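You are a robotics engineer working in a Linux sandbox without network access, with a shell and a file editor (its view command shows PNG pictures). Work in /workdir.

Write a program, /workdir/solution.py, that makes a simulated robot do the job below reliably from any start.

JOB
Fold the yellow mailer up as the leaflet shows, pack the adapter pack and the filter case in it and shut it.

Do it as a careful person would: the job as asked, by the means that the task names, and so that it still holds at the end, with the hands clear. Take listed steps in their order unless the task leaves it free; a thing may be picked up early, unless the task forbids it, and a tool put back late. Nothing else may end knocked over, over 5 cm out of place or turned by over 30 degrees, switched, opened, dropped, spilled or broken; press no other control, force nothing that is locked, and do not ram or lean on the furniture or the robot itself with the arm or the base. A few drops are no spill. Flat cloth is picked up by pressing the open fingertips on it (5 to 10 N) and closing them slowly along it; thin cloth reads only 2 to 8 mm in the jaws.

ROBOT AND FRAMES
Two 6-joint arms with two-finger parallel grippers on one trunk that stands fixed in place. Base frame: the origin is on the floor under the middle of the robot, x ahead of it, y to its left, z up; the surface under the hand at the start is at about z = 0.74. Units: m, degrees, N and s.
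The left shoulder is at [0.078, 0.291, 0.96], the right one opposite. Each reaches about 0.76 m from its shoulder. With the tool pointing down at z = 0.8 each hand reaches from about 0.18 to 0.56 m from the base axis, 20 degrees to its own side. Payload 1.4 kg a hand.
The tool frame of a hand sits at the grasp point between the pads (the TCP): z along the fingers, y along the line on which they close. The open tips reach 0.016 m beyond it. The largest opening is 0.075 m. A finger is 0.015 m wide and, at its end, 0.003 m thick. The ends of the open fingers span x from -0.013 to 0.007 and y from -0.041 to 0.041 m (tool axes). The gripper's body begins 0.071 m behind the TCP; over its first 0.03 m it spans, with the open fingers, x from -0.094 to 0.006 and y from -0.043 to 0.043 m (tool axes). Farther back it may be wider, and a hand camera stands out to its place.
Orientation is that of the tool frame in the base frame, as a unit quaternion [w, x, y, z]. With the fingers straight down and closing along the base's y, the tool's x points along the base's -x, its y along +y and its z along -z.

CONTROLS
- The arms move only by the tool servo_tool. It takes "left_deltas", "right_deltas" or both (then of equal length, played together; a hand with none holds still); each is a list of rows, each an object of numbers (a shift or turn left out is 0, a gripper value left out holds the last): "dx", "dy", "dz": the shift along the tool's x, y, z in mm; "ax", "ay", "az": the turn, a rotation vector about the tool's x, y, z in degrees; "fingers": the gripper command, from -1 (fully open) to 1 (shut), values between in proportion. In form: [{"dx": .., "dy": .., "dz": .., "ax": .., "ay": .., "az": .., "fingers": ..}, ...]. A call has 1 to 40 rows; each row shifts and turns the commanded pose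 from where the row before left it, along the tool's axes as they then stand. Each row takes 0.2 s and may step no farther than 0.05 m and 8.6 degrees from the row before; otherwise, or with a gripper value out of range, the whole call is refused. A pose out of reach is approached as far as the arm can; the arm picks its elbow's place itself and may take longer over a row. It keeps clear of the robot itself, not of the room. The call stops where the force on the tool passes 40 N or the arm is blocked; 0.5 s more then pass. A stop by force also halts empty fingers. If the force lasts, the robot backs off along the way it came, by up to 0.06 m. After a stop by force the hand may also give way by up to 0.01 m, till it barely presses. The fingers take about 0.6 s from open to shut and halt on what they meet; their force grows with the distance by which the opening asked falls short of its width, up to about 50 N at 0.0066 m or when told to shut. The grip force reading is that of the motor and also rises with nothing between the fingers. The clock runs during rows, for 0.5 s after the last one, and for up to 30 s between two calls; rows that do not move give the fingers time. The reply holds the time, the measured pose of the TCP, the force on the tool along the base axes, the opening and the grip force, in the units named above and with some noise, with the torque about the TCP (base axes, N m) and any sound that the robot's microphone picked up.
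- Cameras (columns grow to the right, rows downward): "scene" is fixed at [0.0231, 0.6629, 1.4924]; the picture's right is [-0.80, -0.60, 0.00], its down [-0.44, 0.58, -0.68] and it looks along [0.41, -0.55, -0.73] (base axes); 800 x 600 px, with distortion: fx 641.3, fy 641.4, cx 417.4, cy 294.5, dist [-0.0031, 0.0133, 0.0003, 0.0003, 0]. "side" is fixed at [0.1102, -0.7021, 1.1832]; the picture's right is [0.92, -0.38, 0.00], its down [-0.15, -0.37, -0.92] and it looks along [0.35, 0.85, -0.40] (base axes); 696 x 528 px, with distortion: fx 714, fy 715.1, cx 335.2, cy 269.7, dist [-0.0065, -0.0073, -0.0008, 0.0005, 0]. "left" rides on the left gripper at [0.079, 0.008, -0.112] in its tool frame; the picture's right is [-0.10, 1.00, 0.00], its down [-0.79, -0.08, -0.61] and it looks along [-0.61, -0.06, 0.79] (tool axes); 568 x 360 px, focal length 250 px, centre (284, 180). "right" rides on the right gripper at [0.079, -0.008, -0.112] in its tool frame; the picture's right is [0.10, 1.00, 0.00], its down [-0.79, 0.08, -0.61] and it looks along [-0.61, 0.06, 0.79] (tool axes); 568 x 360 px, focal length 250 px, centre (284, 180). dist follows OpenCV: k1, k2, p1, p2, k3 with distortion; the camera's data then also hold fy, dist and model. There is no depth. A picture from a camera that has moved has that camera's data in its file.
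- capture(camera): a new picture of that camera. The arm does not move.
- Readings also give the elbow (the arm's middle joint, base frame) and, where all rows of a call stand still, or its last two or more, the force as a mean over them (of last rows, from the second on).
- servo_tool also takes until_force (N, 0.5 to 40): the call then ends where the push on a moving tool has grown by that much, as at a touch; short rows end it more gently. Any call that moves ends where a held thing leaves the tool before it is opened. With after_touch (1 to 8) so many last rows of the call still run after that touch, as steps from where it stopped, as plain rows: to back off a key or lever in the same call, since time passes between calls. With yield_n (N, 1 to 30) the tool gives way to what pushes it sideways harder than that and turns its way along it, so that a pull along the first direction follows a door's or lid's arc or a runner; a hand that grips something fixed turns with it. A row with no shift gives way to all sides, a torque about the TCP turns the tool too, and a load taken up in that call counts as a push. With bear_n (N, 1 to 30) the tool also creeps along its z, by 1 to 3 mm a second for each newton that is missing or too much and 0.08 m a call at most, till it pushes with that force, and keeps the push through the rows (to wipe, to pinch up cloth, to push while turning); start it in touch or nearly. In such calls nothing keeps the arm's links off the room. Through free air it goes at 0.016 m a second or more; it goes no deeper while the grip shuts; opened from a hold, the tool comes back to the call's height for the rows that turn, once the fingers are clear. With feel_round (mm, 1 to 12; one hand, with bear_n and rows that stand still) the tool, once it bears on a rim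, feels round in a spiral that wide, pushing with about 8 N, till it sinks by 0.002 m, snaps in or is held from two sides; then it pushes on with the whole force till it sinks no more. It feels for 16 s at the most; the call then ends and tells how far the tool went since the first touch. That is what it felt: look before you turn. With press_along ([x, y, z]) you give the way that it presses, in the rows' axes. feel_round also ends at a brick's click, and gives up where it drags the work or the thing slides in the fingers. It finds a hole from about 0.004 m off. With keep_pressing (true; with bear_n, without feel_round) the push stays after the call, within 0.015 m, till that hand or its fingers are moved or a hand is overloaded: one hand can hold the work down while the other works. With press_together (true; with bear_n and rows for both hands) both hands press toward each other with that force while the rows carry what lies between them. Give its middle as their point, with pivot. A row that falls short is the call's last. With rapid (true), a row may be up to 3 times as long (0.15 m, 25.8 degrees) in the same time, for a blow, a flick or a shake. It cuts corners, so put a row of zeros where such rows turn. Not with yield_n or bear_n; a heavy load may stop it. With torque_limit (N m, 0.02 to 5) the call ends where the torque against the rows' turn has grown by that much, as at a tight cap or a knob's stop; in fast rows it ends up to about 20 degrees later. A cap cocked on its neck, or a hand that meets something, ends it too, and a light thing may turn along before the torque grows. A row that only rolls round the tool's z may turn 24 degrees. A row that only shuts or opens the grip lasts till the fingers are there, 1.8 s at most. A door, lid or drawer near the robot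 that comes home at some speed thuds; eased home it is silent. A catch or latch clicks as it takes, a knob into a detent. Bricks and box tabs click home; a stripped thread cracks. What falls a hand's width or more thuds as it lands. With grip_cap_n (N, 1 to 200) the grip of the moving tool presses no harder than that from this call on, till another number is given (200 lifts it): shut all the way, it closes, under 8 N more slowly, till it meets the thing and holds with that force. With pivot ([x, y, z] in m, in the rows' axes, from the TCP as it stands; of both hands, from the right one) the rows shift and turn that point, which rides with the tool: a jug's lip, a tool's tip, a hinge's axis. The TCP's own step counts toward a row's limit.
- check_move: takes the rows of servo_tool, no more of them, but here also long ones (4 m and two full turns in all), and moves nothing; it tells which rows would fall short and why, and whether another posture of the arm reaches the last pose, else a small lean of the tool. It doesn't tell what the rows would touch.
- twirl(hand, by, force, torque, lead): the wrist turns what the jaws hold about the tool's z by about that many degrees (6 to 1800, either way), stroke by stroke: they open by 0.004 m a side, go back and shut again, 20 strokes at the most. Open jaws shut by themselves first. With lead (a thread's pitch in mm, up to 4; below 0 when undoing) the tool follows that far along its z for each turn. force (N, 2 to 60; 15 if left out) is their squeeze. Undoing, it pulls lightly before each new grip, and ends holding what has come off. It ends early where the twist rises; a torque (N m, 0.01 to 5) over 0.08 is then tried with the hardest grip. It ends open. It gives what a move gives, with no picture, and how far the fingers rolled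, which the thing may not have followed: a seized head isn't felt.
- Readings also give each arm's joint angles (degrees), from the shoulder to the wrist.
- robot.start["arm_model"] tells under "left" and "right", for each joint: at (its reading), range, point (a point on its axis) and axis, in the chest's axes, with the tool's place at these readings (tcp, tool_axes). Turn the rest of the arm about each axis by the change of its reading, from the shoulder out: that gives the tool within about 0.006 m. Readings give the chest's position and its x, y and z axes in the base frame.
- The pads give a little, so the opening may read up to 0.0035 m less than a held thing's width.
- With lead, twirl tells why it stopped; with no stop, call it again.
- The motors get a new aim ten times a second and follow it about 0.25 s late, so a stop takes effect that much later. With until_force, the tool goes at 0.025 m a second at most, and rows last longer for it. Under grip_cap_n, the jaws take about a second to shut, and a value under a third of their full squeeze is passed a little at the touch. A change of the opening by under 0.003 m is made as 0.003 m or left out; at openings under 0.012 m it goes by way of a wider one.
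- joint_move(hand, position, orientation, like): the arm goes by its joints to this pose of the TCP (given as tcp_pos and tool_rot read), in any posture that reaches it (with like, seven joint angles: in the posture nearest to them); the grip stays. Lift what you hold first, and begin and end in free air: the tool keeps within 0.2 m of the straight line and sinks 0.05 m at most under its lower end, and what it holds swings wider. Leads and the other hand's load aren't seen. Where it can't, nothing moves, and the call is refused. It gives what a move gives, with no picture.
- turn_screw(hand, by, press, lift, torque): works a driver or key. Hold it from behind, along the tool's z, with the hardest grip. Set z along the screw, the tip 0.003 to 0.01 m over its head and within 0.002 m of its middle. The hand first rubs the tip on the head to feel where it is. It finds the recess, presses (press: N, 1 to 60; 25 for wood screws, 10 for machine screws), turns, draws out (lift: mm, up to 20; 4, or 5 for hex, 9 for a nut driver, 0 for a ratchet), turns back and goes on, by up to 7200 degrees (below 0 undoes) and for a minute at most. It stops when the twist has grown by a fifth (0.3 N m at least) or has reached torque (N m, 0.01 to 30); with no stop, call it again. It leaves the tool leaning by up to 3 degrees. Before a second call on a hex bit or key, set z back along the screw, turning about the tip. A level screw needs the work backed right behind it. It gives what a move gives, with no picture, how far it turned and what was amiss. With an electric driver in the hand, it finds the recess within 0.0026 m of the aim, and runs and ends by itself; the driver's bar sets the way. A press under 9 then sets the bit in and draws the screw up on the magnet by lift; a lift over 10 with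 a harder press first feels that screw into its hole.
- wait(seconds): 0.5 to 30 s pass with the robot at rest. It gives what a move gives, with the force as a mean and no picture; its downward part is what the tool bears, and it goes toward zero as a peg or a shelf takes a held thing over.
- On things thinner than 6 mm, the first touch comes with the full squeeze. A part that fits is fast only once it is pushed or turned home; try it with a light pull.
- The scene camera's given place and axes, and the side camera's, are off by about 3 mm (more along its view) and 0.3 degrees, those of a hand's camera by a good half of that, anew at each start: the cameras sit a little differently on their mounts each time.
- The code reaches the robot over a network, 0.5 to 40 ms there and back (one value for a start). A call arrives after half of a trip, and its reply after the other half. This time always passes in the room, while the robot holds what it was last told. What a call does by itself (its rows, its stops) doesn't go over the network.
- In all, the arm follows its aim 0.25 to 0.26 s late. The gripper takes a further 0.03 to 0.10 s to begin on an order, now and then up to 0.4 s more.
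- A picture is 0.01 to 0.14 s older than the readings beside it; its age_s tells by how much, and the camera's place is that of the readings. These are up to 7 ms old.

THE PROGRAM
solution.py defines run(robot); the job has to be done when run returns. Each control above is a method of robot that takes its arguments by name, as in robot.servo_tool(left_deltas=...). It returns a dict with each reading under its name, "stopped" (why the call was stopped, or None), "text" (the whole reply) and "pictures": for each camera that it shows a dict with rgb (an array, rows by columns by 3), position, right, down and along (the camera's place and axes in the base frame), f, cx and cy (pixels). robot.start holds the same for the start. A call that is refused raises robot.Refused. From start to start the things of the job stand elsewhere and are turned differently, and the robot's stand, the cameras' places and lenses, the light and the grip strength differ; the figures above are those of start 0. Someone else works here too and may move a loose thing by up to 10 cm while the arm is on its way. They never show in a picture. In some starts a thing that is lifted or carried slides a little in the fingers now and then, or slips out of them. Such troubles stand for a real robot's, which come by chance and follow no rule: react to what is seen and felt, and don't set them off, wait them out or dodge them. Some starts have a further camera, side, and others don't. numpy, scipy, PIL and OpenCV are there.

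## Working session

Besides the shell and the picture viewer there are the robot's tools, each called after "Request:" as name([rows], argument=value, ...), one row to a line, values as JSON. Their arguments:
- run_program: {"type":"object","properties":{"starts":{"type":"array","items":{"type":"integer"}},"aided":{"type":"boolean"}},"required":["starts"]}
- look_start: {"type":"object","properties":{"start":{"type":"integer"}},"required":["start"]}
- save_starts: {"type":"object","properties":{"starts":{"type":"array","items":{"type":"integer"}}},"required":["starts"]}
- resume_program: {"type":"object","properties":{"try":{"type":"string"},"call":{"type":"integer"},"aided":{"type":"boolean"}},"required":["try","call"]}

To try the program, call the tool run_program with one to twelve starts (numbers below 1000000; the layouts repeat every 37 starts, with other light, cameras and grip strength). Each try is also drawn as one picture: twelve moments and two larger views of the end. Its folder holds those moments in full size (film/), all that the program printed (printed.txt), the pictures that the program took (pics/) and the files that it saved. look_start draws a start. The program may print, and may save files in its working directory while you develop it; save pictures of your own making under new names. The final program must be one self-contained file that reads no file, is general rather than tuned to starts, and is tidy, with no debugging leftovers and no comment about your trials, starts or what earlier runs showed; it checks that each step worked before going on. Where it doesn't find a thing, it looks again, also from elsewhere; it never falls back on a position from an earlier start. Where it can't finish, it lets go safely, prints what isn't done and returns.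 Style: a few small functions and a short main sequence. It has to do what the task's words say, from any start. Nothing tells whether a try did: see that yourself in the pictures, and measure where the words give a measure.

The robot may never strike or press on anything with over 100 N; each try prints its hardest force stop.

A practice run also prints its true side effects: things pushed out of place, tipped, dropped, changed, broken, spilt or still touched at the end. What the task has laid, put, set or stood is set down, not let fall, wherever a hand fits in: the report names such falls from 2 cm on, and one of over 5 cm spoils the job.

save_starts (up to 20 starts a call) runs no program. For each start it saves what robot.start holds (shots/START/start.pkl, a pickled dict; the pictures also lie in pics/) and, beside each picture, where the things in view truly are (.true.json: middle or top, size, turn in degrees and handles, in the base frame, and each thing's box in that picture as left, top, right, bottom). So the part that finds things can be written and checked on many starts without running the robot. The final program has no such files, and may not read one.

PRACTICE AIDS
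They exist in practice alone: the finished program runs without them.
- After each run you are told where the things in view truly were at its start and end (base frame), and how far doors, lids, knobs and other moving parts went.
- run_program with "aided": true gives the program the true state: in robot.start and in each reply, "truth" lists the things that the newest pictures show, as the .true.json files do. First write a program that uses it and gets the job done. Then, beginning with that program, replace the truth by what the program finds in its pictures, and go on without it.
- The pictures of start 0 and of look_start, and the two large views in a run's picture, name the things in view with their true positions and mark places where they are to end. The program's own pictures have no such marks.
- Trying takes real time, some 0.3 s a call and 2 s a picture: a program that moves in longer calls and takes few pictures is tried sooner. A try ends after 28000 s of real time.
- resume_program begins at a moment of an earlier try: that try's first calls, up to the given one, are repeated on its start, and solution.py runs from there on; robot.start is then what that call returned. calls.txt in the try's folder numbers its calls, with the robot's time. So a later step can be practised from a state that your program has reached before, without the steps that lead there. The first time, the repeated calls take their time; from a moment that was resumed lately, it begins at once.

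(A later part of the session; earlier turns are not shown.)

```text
truly, at the start (base frame, m): yellow mailer middle [0.389, 0.179, 0.741], turned -98.0 degrees; adapter pack middle [0.305, -0.13, 0.753], turned 93.0 degrees; yellow mailer inside top [0.393, 0.178, 0.743], turned -98.0 degrees; filter case middle [0.394, -0.126, 0.752], turned 93.0 degrees; yellow mailer front wall middle [0.303, 0.19, 0.741], turned to 0.0 degrees (shut 90.0, open 0.0); yellow mailer right front ear middle [0.29, 0.081, 0.741], turned to -0.0 degrees (shut 90.0, open 0.0); yellow mailer left front ear middle [0.319, 0.299, 0.741], turned to -0.0 degrees (shut 90.0, open 0.0); yellow mailer right outer wall middle [0.374, 0.061, 0.741], turned to -0.0 degrees (shut 90.0, open 0.0); yellow mailer right wall top middle [0.369, 0.027, 0.741], turned to 0.0 degrees (shut 90.0, open 0.0); yellow mailer left outer wall middle [0.405, 0.297, 0.741], turned to -0.0 degrees (shut 90.0, open 0.0); yellow mailer back wall middle [0.476, 0.167, 0.741], turned to -0.0 degrees (shut 90.0, open 0.0); yellow mailer right inner wall middle [0.365, -0.006, 0.741], turned to 0.0 degrees (shut 90.0, open 0.0); yellow mailer left wall top middle [0.409, 0.33, 0.741], turned to 0.0 degrees (shut 90.0, open 0.0); yellow mailer right back ear middle [0.46, 0.058, 0.741], turned to 0.0 degrees (shut 90.0, open 0.0); yellow mailer left back ear middle [0.489, 0.276, 0.741], turned to 0.0 degrees (shut 90.0, open 0.0); yellow mailer left inner wall middle [0.414, 0.363, 0.741], turned to 0.0 degrees (shut 90.0, open 0.0)
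truly, at the end (base frame, m): yellow mailer middle [0.41, 0.138, 0.741], turned -78.0 degrees; adapter pack middle [0.406, 0.171, 0.752], turned 102.0 degrees; yellow mailer inside top [0.414, 0.139, 0.743], turned -78.0 degrees; filter case middle [0.419, 0.102, 0.751], turned 102.0 degrees; yellow mailer right wall top middle [0.428, 0.055, 0.803], turned to 81.3 degrees (shut 90.0, open 0.0); yellow mailer left wall top middle [0.392, 0.221, 0.802], turned to 94.9 degrees (shut 90.0, open 0.0); yellow mailer right front ear middle [0.397, 0.048, 0.771], turned to 89.5 degrees (shut 90.0, open 0.0); yellow mailer left front ear middle [0.361, 0.215, 0.771], turned to 89.5 degrees (shut 90.0, open 0.0); yellow mailer left outer wall middle [0.392, 0.225, 0.772], turned to 89.6 degrees (shut 90.0, open 0.0); yellow mailer right outer wall middle [0.429, 0.052, 0.772], turned to 89.6 degrees (shut 90.0, open 0.0); yellow mailer left lid wing middle [0.394, 0.214, 0.778], turned to 87.9 degrees (shut 90.0, open 0.0); yellow mailer right lid wing middle [0.427, 0.064, 0.778], turned to 92.2 degrees (shut 90.0, open 0.0); yellow mailer right inner wall middle [0.427, 0.058, 0.774], turned to 97.9 degrees (shut 90.0, open 0.0); yellow mailer left inner wall middle [0.393, 0.218, 0.772], turned to 85.4 degrees (shut 90.0, open 0.0); yellow mailer left back ear middle [0.422, 0.228, 0.77], turned to 89.5 degrees (shut 90.0, open 0.0); yellow mailer right back ear middle [0.458, 0.061, 0.77], turned to 89.5 degrees (shut 90.0, open 0.0)
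truly, parts that move: yellow mailer front wall turns from 90 (shut) to 0 (open) degrees: 0 at the start, 0 to 141.8 on the way, 89.2 at the end; yellow mailer right front ear turns from 90 (shut) to 0 (open) degrees: -0 at the start, -14.4 to 142.4 on the way, 89.5 at the end; yellow mailer left front ear turns from 90 (shut) to 0 (open) degrees: -0 at the start, -14.4 to 144.7 on the way, 89.5 at the end; yellow mailer right outer wall turns from 90 (shut) to 0 (open) degrees: -0 at the start, -0.2 to 90.4 on the way, 89.6 at the end; yellow mailer right wall top turns from 90 (shut) to 0 (open) degrees: 0 at the start, -0.6 to 98.5 on the way, 81.3 at the end; yellow mailer left outer wall turns from 90 (shut) to 0 (open) degrees: -0 at the start, -0 to 90.4 on the way, 89.6 at the end; yellow mailer back wall turns from 90 (shut) to 0 (open) degrees: -0 at the start, -0.2 to 155.3 on the way, 91.2 at the end; yellow mailer right inner wall turns from 90 (shut) to 0 (open) degrees: 0 at the start, 0 to 109.7 on the way, 97.9 at the end
  solved 2.6 [5, 5] [385.4 178.7  -7.5] [389. 179.  -8.]
slide the mailer within reach x2
  solved 2.4 [5, 5] [386.  178.5   7.8] [391. 178.   8.]
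  !STOP 118 fold_ear stopped in row 5 (left hand): the force on the tool passed its limit at 40 N (the readings are from 
fold the left ears: the arm stopped: stopped in row 5 (left hand): the force on the tool passed its limit at 40 N (the readings are from after the stop); the commanded pose is now the measured one
fold the left ears x2

start 7: the program ran to its end; ended at 651 s after 305 calls; force stops 0; side effects: none; picture: runs/078_start7/film.png
truly, at the start (base frame, m): yellow mailer middle [0.469, 0.296, 0.741], turned -105.0 degrees; adapter pack middle [0.456, -0.083, 0.753], turned -72.0 degrees; yellow mailer inside top [0.473, 0.295, 0.743], turned -105.0 degrees; filter case middle [0.371, -0.111, 0.752], turned -72.0 degrees; yellow mailer right front ear middle [0.358, 0.212, 0.741], turned to -0.0 degrees (shut 90.0, open 0.0); yellow mailer front wall middle [0.385, 0.319, 0.741], turned to 0.0 degrees (shut 90.0, open 0.0); yellow mailer right outer wall middle [0.438, 0.181, 0.741], turned to -0.0 degrees (shut 90.0, open 0.0); yellow mailer right wall top middle [0.429, 0.148, 0.741], turned to 0.0 degrees (shut 90.0, open 0.0); yellow mailer left front ear middle [0.415, 0.424, 0.741], turned to -0.0 degrees (shut 90.0, open 0.0); teal t-shirt middle [0.669, -0.332, 0.79], its own corners (two of the hem, then the upper outer ends) [[0.626, -0.43, 0.746], [0.644, -0.398, 0.745], [0.709, -0.429, 0.775], [0.694, -0.428, 0.748]], the middle of its top edge [0.69, -0.273, 0.823], 12% lying open; yellow mailer right inner wall middle [0.421, 0.116, 0.741], turned to 0.0 degrees (shut 90.0, open 0.0); washing basket middle [0.675, -0.328, 0.775], turned 180.0 degrees; yellow mailer left outer wall middle [0.5, 0.411, 0.741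], turned to -0.0 degrees (shut 90.0, open 0.0); yellow mailer right back ear middle [0.523, 0.168, 0.741], turned to 0.0 degrees (shut 90.0, open 0.0); yellow mailer back wall middle [0.553, 0.273, 0.741], turned to -0.0 degrees (shut 90.0, open 0.0); yellow mailer left wall top middle [0.508, 0.444, 0.741], turned to 0.0 degrees (shut 90.0, open 0.0)
truly, at the end (base frame, m): yellow mailer middle [0.397, 0.142, 0.741], turned -81.0 degrees; adapter pack middle [0.39, 0.178, 0.752], turned -80.0 degrees; yellow mailer inside top [0.401, 0.143, 0.743], turned -81.0 degrees; filter case middle [0.405, 0.109, 0.751], turned -78.0 degrees; yellow mailer right wall top middle [0.41, 0.058, 0.803], turned to 82.4 degrees (shut 90.0, open 0.0); yellow mailer left wall top middle [0.384, 0.226, 0.803], turned to 79.3 degrees (shut 90.0, open 0.0); yellow mailer right front ear middle [0.379, 0.053, 0.771], turned to 89.5 degrees (shut 90.0, open 0.0); yellow mailer left front ear middle [0.352, 0.221, 0.771], turned to 89.5 degrees (shut 90.0, open 0.0); yellow mailer right outer wall middle [0.411, 0.055, 0.772], turned to 89.6 degrees (shut 90.0, open 0.0); yellow mailer right lid wing middle [0.41, 0.066, 0.778], turned to 89.8 degrees (shut 90.0, open 0.0); yellow mailer left outer wall middle [0.383, 0.23, 0.772], turned to 89.6 degrees (shut 90.0, open 0.0); yellow mailer right inner wall middle [0.41, 0.062, 0.773], turned to 96.8 degrees (shut 90.0, open 0.0); yellow mailer left lid wing middle [0.386, 0.219, 0.778], turned to 89.0 degrees (shut 90.0, open 0.0); yellow mailer left inner wall middle [0.385, 0.223, 0.774], turned to 99.9 degrees (shut 90.0, open 0.0); goods tray middle [0.413, -0.097, 0.746], turned -72.0 degrees; yellow mailer right back ear middle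 [0.441, 0.063, 0.77], turned to 89.5 degrees (shut 90.0, open 0.0)
truly, parts that move: yellow mailer right front ear turns from 90 (shut) to 0 (open) degrees: -0 at the start, -14.2 to 143.2 on the way, 89.5 at the end; yellow mailer front wall turns from 90 (shut) to 0 (open) degrees: 0 at the start, 0 to 141.7 on the way, 89.2 at the end; yellow mailer right outer wall turns from 90 (shut) to 0 (open) degrees: -0 at the start, -0.1 to 90.4 on the way, 89.6 at the end; yellow mailer right wall top turns from 90 (shut) to 0 (open) degrees: 0 at the start, -0.6 to 99.5 on the way, 82.4 at the end; yellow mailer left front ear turns from 90 (shut) to 0 (open) degrees: -0 at the start, -14.2 to 145.5 on the way, 89.5 at the end; yellow mailer right inner wall turns from 90 (shut) to 0 (open) degrees: 0 at the start, 0 to 105.2 on the way, 96.8 at the end; yellow mailer left outer wall turns from 90 (shut) to 0 (open) degrees: -0 at the start, -0.1 to 90.4 on the way, 89.6 at the end; yellow mailer right back ear turns from 90 (shut) to 0 (open) degrees: 0 at the start, -24.9 to 137.1 on the way, 89.5 at the end
  solved 2.9 [5, 5] [475.5 291.9 -15.5] [469. 296. -15.]
slide the mailer within reach x4
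  solved 2.6 [5, 5] [404.9 214.1   6.4] [397. 218.   7.]
  !STOP 296 shut_lid stopped in row 4 (left hand): the held thing left the tool; the commanded pose is now the measured o
```

```bash
cd /workdir; ls; wc -l src/*.py final.py; cat build.py sol_dev.py dev2.py
```

```text
__pycache__
blank0.py
build.py
cal1.pkl
cal1.py
cal2.py
cal3.py
cal34.pkl
cal4.py
caps.pkl
caps.py
core.py
dev.py
dev2.py
dry.py
dry2.py
env.py
feas.py
feas2.py
feas3.py
final.py
geo.py
gv.py
kin.py
lab.py
lib0.py
log.pkl
marks
marks.pkl
old
p1.py
p10.py
p11.py
p12.py
p13.py
p14.py
p15.py
p16.py
p17.py
p18.py
p2.py
p3.py
p4.py
p5.py
p6.py
p7.py
p8.py
p9.py
pics
plan.py
runs
shots
sight34.pkl
sol_dev.py
solution.py
sp.npy
src
start0
state.pkl
stiff.py
stubs.py
sub.py
t1.py
t2.py
t_cal.py
t_col.py
t_find.py
t_good.py
t_good2.py
t_good3.py
t_loc.py
t_map.py
t_view.py
tab.py
top.py
tp.py
v
   177 src/a_model.py
   225 src/b_see.py
   273 src/c_arms.py
    87 src/d_look.py
   119 src/e_place.py
   233 src/f_fold.py
   203 src/g_pack.py
    96 src/h_lid.py
    84 src/i_main.py
  1497 final.py
  2994 total
import glob
open('/workdir/final.py','w').write(''.join(open(f).read() for f in sorted(glob.glob('/workdir/src/*.py'))).rstrip()+'\n')
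import sys;sys.path.insert(0,'/workdir')
from dev2 import *
run=guarded(job)
"""development harness round final.py: truth, marks, resume"""
import os,sys,pickle,copy,time,traceback
import numpy as np
import final
from final import *
np.set_printoptions(precision=1,suppress=True,linewidth=220)
SHORT={n:''.join(w[0] for w in n.split()) for n in NAMES[1:]};SHORT['lid']='lid'
LONG={v:k for k,v in SHORT.items()}
class Spy:
    def __init__(s,robot):
        s.robot=robot;s.start=robot.start;s.Refused=robot.Refused;s.truth={};s.n=0;s.cell=None;s.now={};s.part=0;s.last=robot.start;s.log=open('log.txt','w');s.note(robot.start);s.t0=time.time()
    def note(s,r):
        for t in r.get('truth',[]): s.truth[t['name'].replace('yellow mailer ','')]=t
    def key(s):
        r=s.last;return np.r_[np.r_[r['left_tcp_pos'],r['right_tcp_pos'],r['left_gripper_width']/3,r['right_gripper_width']/3]*1000,r['left_joint angles'],r['right_joint angles']]
    def mark(s,name):
        s.say(f'MARK {name} call {s.n} t={s.last["clock"]} real={time.time()-s.t0:.0f}')
        if os.environ.get('DRY'): return
        d={k:v for k,v in s.cell.__dict__.items() if k not in('robot','reply')}
        pickle.dump((s.key(),name,s.n,s.truth,d),open(f'/workdir/marks/{os.getpid()}_{time.time():.3f}.pkl','wb'))
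    def restore(s):
        if s.start['clock']==0: return None
        best=3;got=None
        for f in sorted(os.listdir('/workdir/marks'),key=lambda f:f.split('_')[1]):
            e=pickle.load(open('/workdir/marks/'+f,'rb'));d=np.abs(e[0]-s.key()).sum()
            if d<best+.5: best=min(best,d);got=e
        assert got,'no mark here'
        s.n=got[2];s.truth={**got[3],**s.truth};s.cell.__dict__.update(got[4]);print('resumed at',got[1],s.n);return got[1]
    def say(s,*a,out=False):
        print(*a,file=s.log,flush=True)
        if out: print(*a)
    def place(s):
        m=s.truth.get('yellow mailer')
        return np.array([m['centre'][0]*1000,m['centre'][1]*1000,wrap(m['yaw']+90)]) if m else np.zeros(3)
    def state(s):
        if 'yellow mailer' not in s.truth: return ''
        m=s.truth['yellow mailer'];now={SHORT[n]:round(s.truth[n]['now']) for n in NAMES[1:] if n in s.truth}
        now.update(M=(*s.place().round().astype(int).tolist(),round(m['centre'][2]*1000)-741,m.get('tilt')))
        for n in('adapter pack','filter case','goods tray'):
            if n in s.truth: t=s.truth[n];now[n[:3]]=(*[round(v*1000) for v in t['centre']],round(t['yaw']),t.get('tilt'))
        old=s.now;s.now=now
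        return ' '.join(f'{k}={v}'.replace(' ','') for k,v in now.items() if old.get(k,0)!=v)
    def __getattr__(s,k):
        def call(**kw):
            r=getattr(s.robot,k)(**kw);s.n+=1;s.note(r)
            if 'left_tcp_pos' in r: s.last=r
            f=next(f for f in traceback.extract_stack()[::-1][1:] if f.name not in('move','send','look','wait','press','<listcomp>','<dictcomp>'))
            t='';c=s.cell
            if k=='servo_tool':
                c.reply=r
                for h in(c.left,c.right):
                    if h.name+'_deltas' in kw:
                        p=c.tip(h);o=(stop_of(inv(c.mailer.frame)@h.true(h.told),0,0)*h.mirror)[:3]
                        t+=f" {h.name[0].upper()}{p[:3].round().astype(int).tolist()}{(p[:3]-o).round().astype(int).tolist()}w{p[6]:.0f}F{np.round(r[h.name+'_wrist_force']).astype(int).tolist()}".replace(', ',',')
            s.say(s.n,f'{f.name}:{f.lineno}'+t,k if k!='servo_tool' else '',s.state(),r.get('heard') or '')
            for e in r:
                if ('reach' in e or 'clear' in e) and k!='check_move': s.say('  !KEY',s.n,f.name,e[:5],str(r[e])[8:100],out=True)
            if r.get('stopped'): s.say('  !STOP',s.n,f.name,r['stopped'][:100],out=True)
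            if k=='capture' and not os.environ.get('DRY'):
                pickle.dump(dict(pic=r['pictures'][kw['camera']],reply={a:b for a,b in s.last.items() if a not in('pictures','arm_model')},truth=dict(s.truth),cam=kw['camera'],where=f.name,
                    errors={h.name:h.errors for h in(c.left,c.right)},frame=c.mailer.frame,fold=dict(c.mailer.fold)),open(f'pic{s.n:03d}.pkl','wb'))
            return r
        return call
def watch(spy,name,after):
    f=getattr(final,name)
    def g(*a,**k):
        r=f(*a,**k);after(r,*a,**k);return r
    setattr(final,name,g)
def begin(robot):
    spy=Spy(robot);cell=Cell(spy);spy.cell=cell
    def located(r,P,guesses,loose):
        m,share=r;T=spy.truth
        spy.say(f'  seen {share:.2f} {outline_share(P,m):.2f}',place_of(m.frame),place_of(m.frame)-spy.place() if T else '',' '.join(f"{SHORT[n]}={m.fold[n]:.0f}"+(f"/{T[n]['now']:.0f}" if n in T else '') for n in loose))
    watch(spy,'locate',located)
    def good(r,p,name):
        t=spy.truth.get(name);spy.say('  good',name[:3],r,np.array([t['centre'][0]*1000,t['centre'][1]*1000,t['yaw']+90]) if t else '')
    watch(spy,'see_good',good)
    watch(spy,'solve_errors',lambda r,S,f:spy.say(f'  solved {r[0]:.1f}',[len(v) for v in S.values()],place_of(r[1]),spy.place(),out=True))
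    watch_steps(spy,cell)
    return spy,cell,spy.restore()
def guarded(f):
    def run(robot):
        try: f(*begin(robot))
        except Exception as e: print('ENDED',repr(e)[:150],[f'{t.name}:{t.lineno}' for t in traceback.extract_tb(e.__traceback__)][1:])
    return run
def job(spy,cell,res,stop=None):
    """the job, with a mark after each part"""
    for k,f in enumerate(final.STEPS):
        if res and k<res[0]: continue
        spy.part=k;f(cell);spy.mark((k+1,f.__name__))
        if f.__name__==stop: break
def watch_steps(spy,cell):
    f=final.achieve
    def achieve(cell,what,done,act,*a,**k):
        n=[0]
        def counted(*b): n[0]+=1;spy.say('ACT',what,n[0]);act(*b)
        try: f(cell,what,done,counted,*a,**k)
        finally:
            if n[0]>1+('front wall' in what): spy.say(f'{what} x{n[0]}',out=True)
        if n[0] and spy.part>0: spy.mark((spy.part,what))
    final.achieve=achieve
```

```bash
cd /workdir; cat src/a_model.py src/b_see.py
```

```text
import re

import cv2
import numpy as np
from scipy.ndimage import map_coordinates
from scipy.optimize import least_squares

X, Y, Z = np.eye(3)
TABLE = 740.0
CARD = 2.6


class Failed(Exception):
    """A step that did not work."""


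# ---------------------------------------------------------------- geometry

def turn(axis, degrees):
    return cv2.Rodrigues(np.radians(np.asarray(axis, float) * degrees))[0]


def rotvec(R):
    return np.degrees(cv2.Rodrigues(R)[0].ravel())


def pose(p=(0, 0, 0), R=np.eye(3)):
    T = np.eye(4)
    T[:3, :3], T[:3, 3] = R, p
    return T


def inv(T):
    return pose(-T[:3, :3].T @ T[:3, 3], T[:3, :3].T)


def apply(T, points):
    return np.asarray(points, float) @ T[:3, :3].T + T[:3, 3]


def shift(v):
    """The pose for a shift and a rotation vector."""
    return pose(v[:3], turn(v[3:], 1))


def unshift(T):
    return np.r_[T[:3, 3], rotvec(T[:3, :3])]


def on_table(x, y, yaw):
    return pose((x, y, TABLE), turn(Z, yaw))


def place_of(T):
    return np.array([T[0, 3], T[1, 3], np.degrees(np.arctan2(T[1, 0], T[0, 0]))])


def wrap(degrees, period=360):
    return (degrees + period / 2) % period - period / 2


def way(degrees):
    return np.array([np.cos(np.radians(degrees)), np.sin(np.radians(degrees))])


def about(point, axis, degrees):
    R = turn(axis, degrees)
    return pose(point - R @ point, R)


WORLD = on_table(0, 0, 0)


# ---------------------------------------------------------------- the blank
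# Mailer frame: origin under the middle of the floor, x towards the lid, y to the left.

def whole(half):
    return half + [(x, -y) for x, y in half[::-1]]


def cut_panels():
    """name: (parent, a point on the crease, way out from the crease, outline)"""
    ear = [(59, 85), (59, 133), (63, 137.7), (99.5, 137.7), (113.8, 113), (115.5, 85)]
    panels = {
        'floor': (None, None, None, whole([(-56.5, 88.2), (56.5, 88.2)])),
        'front wall': ('floor', (-56.5, 0), -X,
                       whole([(-106.5, 1), (-109.7, 7.8), (-117.6, 11), (-117.6, 85), (-56.5, 85)])),
        'back wall': ('floor', (56.5, 0), X, whole([(56.5, 85), (117.5, 85)])),
        'lid': ('back wall', (117.5, 0), X, whole([(117.5, 77.3), (227.3, 77.3)])),
        'tuck flap': ('lid', (227.3, 0), X,
                      whole([(227.3, 72.7), (262, 72.6), (272.5, 69.2), (279, 62.7), (282.1, 53)]))}
    for side, s in (('left', 1), ('right', -1)):
        for name, parent, crease, outline in (
                ('front ear', 'front wall', 85, [(-x, y) for x, y in ear]),
                ('back ear', 'back wall', 85, ear),
                ('outer wall', 'floor', 88.2, [(-57.5, 88.2), (-57.5, 149.3), (57.5, 149.3), (57.5, 88.2)]),
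                ('wall top', f'{side} outer wall', 149.3, [(-54, 149.3), (-53.8, 156.2), (53.8, 156.2), (54, 149.3)]),
                ('inner wall', f'{side} wall top', 156.2, [(-53.8, 156.2), (-51, 215.9), (51, 215.9), (53.8, 156.2)]),
                ('lid wing', 'lid', 77.3, [(119.5, 77.3), (122.5, 88.5), (128, 98.3), (138.7, 110.2), (152.4, 120.4),
                                           (168, 129.3), (202.5, 129.3), (220.7, 77.3)])):
            panels[f'{side} {name}'] = (parent, (0, s * crease), s * Y, [(x, s * y) for x, y in outline])
    return panels


PANELS = cut_panels()
NAMES = list(PANELS)
WALLS = ['front wall', 'back wall']
BOX = {name: 82 if 'top' in name else 98 if 'inner' in name else 90 for name in NAMES if 'wall' in name or 'ear' in name}
VERTEX = np.array([(x, y, 0) for panel in PANELS.values() for x, y in panel[3]])
VERTEX_OWNER = np.array([i for i, panel in enumerate(PANELS.values()) for _ in panel[3]])
VERTEX_ENDS = np.flatnonzero(np.diff(VERTEX_OWNER)) + 1
CORNER = np.array([125, 225])


def flat_map():
    """The panel at each place of the flat blank, in half millimetres; -1 beside it."""
    labels = np.full((900, 820), -1, np.int8)
    for i, (_, _, _, outline) in enumerate(PANELS.values()):
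        cv2.fillPoly(labels, [np.round((outline + CORNER) * 32).astype(np.int32)], i, shift=4)
    return labels


LABELS = flat_map()


def panel_at(points):
    u, v = np.round((points[:, :2] + CORNER) * 2).astype(int).T
    return LABELS[v.clip(0, 899), u.clip(0, 819)]


def rim_points():
    """Points round each panel: panel, place, outward normal, and whether the card is cut there."""
    rows = []
    for i, (_, _, _, outline) in enumerate(PANELS.values()):
        P = np.c_[outline, np.zeros(len(outline))]
        Q = np.roll(P, -1, 0)
        sense = np.sign(np.cross(P, Q)[:, 2].sum())
        for a, b in zip(P, Q):
            length = np.linalg.norm(b - a)
            normal = sense * np.cross(b - a, Z) / length
            rows += [(i, *(a + (b - a) * t / length), *normal) for t in np.arange(3, length - 2.9, 4)]
    rows = np.array(rows)
    place, normal = rows[:, 1:4], rows[:, 4:]
    return rows[:, 0].astype(int), place, normal, panel_at(place + 0.8 * normal) < 0


OWNER, RIM, NORMAL, CUT = rim_points()


def panel_poses(fold):
    """Each panel's pose in the mailer frame; its own z = 0 is the middle of the card."""
    poses = {'floor': pose((0, 0, CARD / 2))}
    for name in NAMES[1:]:
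        parent, point, out, _ = PANELS[name]
        poses[name] = poses[parent] @ about(np.r_[point, 0], (out[1], -out[0], 0), fold[name])
    return np.array(list(poses.values()))


def carry(poses, owner, points):
    return np.einsum('nij,nj->ni', poses[owner, :3, :3], points) + poses[owner, :3, 3]


class Mailer:
    """Where the mailer lies and how far each crease is folded."""

    def __init__(self, frame, fold=None):
        self.frame = frame
        self.fold = dict(fold or dict.fromkeys(NAMES[1:], 0.0))

    def corners(self):
        return carry(self.frame @ panel_poses(self.fold), VERTEX_OWNER, VERTEX)

    def rim(self):
        """Points round all its panels, in its own frame."""
        return carry(panel_poses(self.fold), OWNER, RIM)


# ---------------------------------------------------------------- pictures

class Picture:
    def __init__(self, data):
        self.data = data
        axes = np.array([data['right'], data['down'], data['along']], float).T
        self.pose = pose(np.array(data['position']) * 1000, turn(rotvec(axes), 1))
        self.rgb = cv2.GaussianBlur(np.asarray(data['rgb'], np.float32), (0, 0), 0.6)
        r, g, b = cv2.split(self.rgb)
        self.chroma = (r + g) / 2 - b
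        self.yellow = 2 * (np.minimum(r, 1.25 * g) - b) / (r + g + 20)
        self.dark = self.rgb.max(2) < 0.5 * np.median(self.rgb.max(2))
        self.card = self.votes(self.yellow > 0.62)
        robot = cv2.morphologyEx(np.uint8(self.dark & (self.yellow < 0.3)), cv2.MORPH_OPEN, np.ones((5, 5)))
        self.unhidden = 1.0 - cv2.dilate(robot, np.ones((7, 7)))
        dv, du = np.gradient(np.log(r + g + 30))
        gate = cv2.dilate(np.uint8(self.yellow > 0.62), np.ones((5, 5)))
        self.lines = [cv2.GaussianBlur(gate * a, (0, 0), 1.3) for a in (du * du - dv * dv, 2 * du * dv)]

    def votes(self, mask):
        """At half size: 1 in the mask, 0 where the robot's dark parts may hide it, -1 elsewhere."""
        return np.where(mask, 1, self.dark - 1.0).astype(np.float32)[::2, ::2].copy()

    def project(self, points):
        """Pixels of points given in the camera's frame."""
        d = self.data
        x, y = np.moveaxis(points[..., :2] / np.maximum(points[..., 2:], 1), -1, 0)
        k1, k2, p1, p2, k3 = d.get('dist', [0] * 5)
        r = np.minimum(x * x + y * y, 2)
        g = 1 + k1 * r + k2 * r ** 2 + k3 * r ** 3
        x, y = x * g + 2 * p1 * x * y + p2 * (r + 2 * x * x), y * g + p1 * (r + 2 * y * y) + 2 * p2 * x * y
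        return np.stack([d['cx'] - 0.5 + d['f'] * x, d['cy'] - 0.5 + d.get('fy', d['f']) * y], -1)

    def pixels(self, points):
        return self.project(apply(inv(self.pose), points))

    def on_plane(self, pixel, height):
        """Where the ray through a pixel of a hand camera comes to this height."""
        d, eye = self.data, self.pose[:3, 3]
        ray = self.pose[:3, :3] @ (pixel[0] + 0.5 - d['cx'], pixel[1] + 0.5 - d['cy'], d['f'])
        return eye[:2] + ray[:2] * (height - eye[2]) / min(ray[2], -1)


def sample(image, pixels, outside=np.nan):
    return map_coordinates(image, [pixels[..., 1], pixels[..., 0]], order=1, cval=outside)


def covered(votes, outlines):
    """The sum of the votes within these outlines, which are given in pixels."""
    mask = np.zeros(votes.shape, np.uint8)
    for outline in outlines:
        cv2.fillPoly(mask, [np.round(outline.clip(-4000, 4000) * 8).astype(np.int32)], 1, shift=4)
    return cv2.mean(votes, mask)[0] * cv2.countNonZero(mask)


def climb(score, starts, steps, rounds=4):
    """From the best of the starts, go on in ever smaller steps while the score rises."""
    best = np.array(max(starts, key=score), float)
    for k in range(rounds):
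        while True:
            tries = [best, *(best + np.diag(steps) / 2 ** k), *(best - np.diag(steps) / 2 ** k)]
            better = max(tries, key=score)
            if better is best:
                break
            best = better
    return best


def grid(*axes):
    return np.array(np.meshgrid(*axes)).reshape(len(axes), -1).T


def card_on_ray(poses, eye, points, skip):
    """How far along each ray from the eye (1 at its point) the nearest panel other than skip lies."""
    nearest = np.full(len(points), np.inf)
    for i, T in enumerate(poses):
        a, b = apply(inv(T), eye), apply(inv(T), points)
        t = a[2] / (a[2] - b[:, 2] + 1e-9)
        hit = (t > 0) & (t < 9) & (skip != i) & (panel_at(a + t.clip(0, 9)[:, None] * (b - a)) == i)
        nearest[hit] = np.minimum(nearest[hit], t[hit])
    return nearest


def expected_edges(picture, mailer):
    """The rim points where the yellow should end in this picture: index, place, pixel and normal."""
    poses = inv(picture.pose) @ mailer.frame @ panel_poses(mailer.fold)
    facing = -np.sign((poses[:, :3, 2] * poses[:, :3, 3]).sum(1))[OWNER, None] * Z * CARD / 2
    points = carry(poses, OWNER, RIM + facing)
    pixel = picture.project(points)

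    def seen_step(step):
        return picture.project(carry(poses, OWNER, RIM + facing + step)) - pixel

    normal = seen_step(np.cross(NORMAL, Z)) @ [[0, 1], [-1, 0]]
    normal /= np.linalg.norm(normal, axis=1)[:, None] + 1e-9
    spread = (seen_step(NORMAL) * normal).sum(1)
    normal *= np.sign(spread)[:, None]
    eye = np.zeros(3)
    beyond = points + np.c_[normal, 0 * spread] * points[:, 2:] * 3 / picture.data['f']
    bare = card_on_ray(poses, eye, beyond, OWNER) == np.inf
    dark_cut = CUT & ((seen_step(-2 * facing) * normal).sum(1) > 1)
    shown = card_on_ray(poses, eye, points, OWNER) > 0.98
    ok = shown & (bare | dark_cut) & (np.abs(spread) > 0.1) & (points[:, 2] > 40)
    ok &= np.isfinite(sample(picture.yellow, pixel))
    return np.flatnonzero(ok), (RIM + facing)[ok], pixel[ok], normal[ok]


def nearest_edges(picture, pixel, normal, reach):
    """How far along each normal the yellow really ends; nan where it doesn't within reach."""
    steps = np.arange(-reach - 3, reach + 3.1, 0.5)
    line = pixel[:, None] + steps[:, None] * normal[:, None]
    chroma, yellow = sample(picture.chroma, line), sample(picture.yellow, line)
    drop = np.nan_to_num(chroma[:, 3:-7] - chroma[:, 7:-3])
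    strong = (drop > 0.25 * np.maximum(chroma[:, :-10], 20)) & (yellow[:, :-10] > 0.55)
    peak = strong[:, 1:-1] & (drop[:, 1:-1] >= drop[:, :-2]) & (drop[:, 1:-1] > drop[:, 2:])
    k = np.argmax(peak * (reach + 1 - np.abs(steps[6:-6])), 1)
    a, b, c = (drop[np.arange(len(k)), k + j] for j in range(3))
    offset = steps[k + 6] + 0.25 * (a - c) / (a - 2 * b + c - 1e-6)
    return np.where(peak.any(1), offset, np.nan)


def fit(pictures, mailer, slack, loose, reaches=(20, 14, 9, 6, 4, 2, 2)):
    """Fit the mailer to the edges in the pictures. slack: the doubt in its pose, loose: that in
    the named creases. Gives the fitted mailer and the share of its expected edges that were found."""
    doubt = np.r_[slack, list(loose.values())]

    def varied(v):
        fold = {name: mailer.fold[name] + a for name, a in zip(loose, v[6:])}
        return Mailer(mailer.frame @ shift(v[:6]), {**mailer.fold, **fold})

    def misfit(v):
        m = varied(v)
        poses = m.frame @ panel_poses(m.fold)
        return np.concatenate([((p.pixels(carry(poses, OWNER[i], rim)) - target) * normal).sum(1)
                               for p, i, rim, target, normal in matches])

    v = np.zeros(len(doubt))
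    for reach in reaches:
        matches, expected = [], 1
        for picture in pictures:
            i, rim, pixel, normal = expected_edges(picture, varied(v))
            offset = nearest_edges(picture, pixel, normal, reach)
            ok = np.isfinite(offset)
            matches.append((picture, i[ok], rim[ok], (pixel + offset[:, None] * normal)[ok], normal[ok]))
            expected += len(i)
        error = misfit(v)
        J = np.array([(misfit(v + 0.01 * e) - error) / 0.01 for e in np.eye(len(v))]).T
        step, scale = np.zeros(len(v)), reach / 4
        for _ in range(6):
            weight = 0.1 / (scale ** 2 + (error + J @ step) ** 2)
            step = -np.linalg.solve(J.T * weight @ J + np.diag(doubt ** -2.0), J.T * weight @ error + v / doubt ** 2)
        v = v + step
    return varied(v), (np.abs(misfit(v)) < 1).sum() / expected


def outline_score(pictures, corners):
    """The yellow within the panels that have these corners, less what else lies within them."""
    return sum(covered(p.card, np.split(p.pixels(corners), VERTEX_ENDS)) for p in pictures)


def outline_share(pictures, mailer):
    """1 where the mailer's outline holds nothing but yellow, -1 where it holds none."""
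    outlines = [np.split(p.pixels(mailer.corners()), VERTEX_ENDS) for p in pictures]
    return outline_score(pictures, mailer.corners()) / (1 + sum(covered(abs(p.card), o) for p, o in zip(pictures, outlines)))


def match_outline(pictures, mailer, places):
    """The mailer at the place where its outline covers the most yellow, from the best of these places."""
    corners = apply(inv(mailer.frame), mailer.corners())
    place = climb(lambda v: outline_score(pictures, apply(on_table(*v), corners)), places, [16, 16, 8])
    return Mailer(on_table(*place), mailer.fold)


def match_tilt(picture, mailer):
    """The mailer as it seems to lie for a camera that is tilted on its wrist by some unknown angles."""
    def tilt(angles):
        return about(apply(picture.pose, (0, 0, -80)), angles, 1)

    corners, angles = mailer.corners(), range(-10, 11, 5)
    best = climb(lambda v: outline_score([picture], apply(tilt(v), corners)), grid(angles, angles, angles), [2, 2, 2])
    return Mailer(tilt(best) @ mailer.frame, mailer.fold)


def line_score(picture, mailer):
    """How well the card's cut edges fall on lines in the picture."""
    poses = inv(picture.pose) @ mailer.frame @ panel_poses(mailer.fold)
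    points = carry(poses, OWNER[CUT], RIM[CUT])
    pixel = picture.project(points)
    du, dv = (picture.project(carry(poses, OWNER[CUT], RIM[CUT] + np.cross(NORMAL[CUT], Z))) - pixel).T
    length = np.hypot(du, dv) + 1e-6
    across = sample(picture.lines[0], pixel, 0) * (dv * dv - du * du) - sample(picture.lines[1], pixel, 0) * 2 * du * dv
    found = np.tanh(across.clip(0) / (0.05 * length) ** 2) - 0.3
    shown = (card_on_ray(poses, np.zeros(3), points, OWNER[CUT]) > 0.99) & (points[:, 2] > 40)
    return (found * shown * length.clip(0, 1) * sample(picture.unhidden, pixel, 0)).sum()


def match_creases(pictures, mailer, loose):
    """Turn one loose crease after the other to the angle that agrees best with the pictures."""
    def score(name, angle):
        tried = Mailer(mailer.frame, {**fold, name: angle})
        return (sum(line_score(p, tried) for p in pictures) + 0.01 * outline_score(pictures, tried.corners())
                - 0.1 * min(abs(angle - mailer.fold[name]), 30))

    fold = dict(mailer.fold)
    for name in sorted(loose, key=NAMES.index):
        for angles in (np.arange(-36, 121, 3.0) - fold[name], np.arange(-2, 3)):
            fold[name] = max(fold[name] + angles, key=lambda angle: score(name, angle))
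    return Mailer(mailer.frame, fold)


def locate(pictures, guesses, loose):
    """The mailer's place and its loose creases, from the best of some guesses at its folds."""
    places = place_of(guesses[0].frame) + grid(range(-120, 121, 40), range(-120, 121, 40), (-20, 0, 20))
    mailer = max((match_outline(pictures, guess, places) for guess in guesses),
                 key=lambda m: outline_score(pictures, m.corners()))
    for _ in range(3):
        guess = mailer.fold
        placed, share = fit(pictures, mailer, [8, 8, 1, 0.5, 0.5, 3], dict.fromkeys(loose, 8), (14, 9, 6, 4, 2, 2))
        mailer = match_creases(pictures, Mailer(placed.frame, guess), loose)
        if all(abs(mailer.fold[name] - guess[name]) < 20 for name in loose):
            break
        mailer = match_outline(pictures, mailer, [place_of(mailer.frame)])
    return Mailer(on_table(*place_of(mailer.frame)), mailer.fold), share
```

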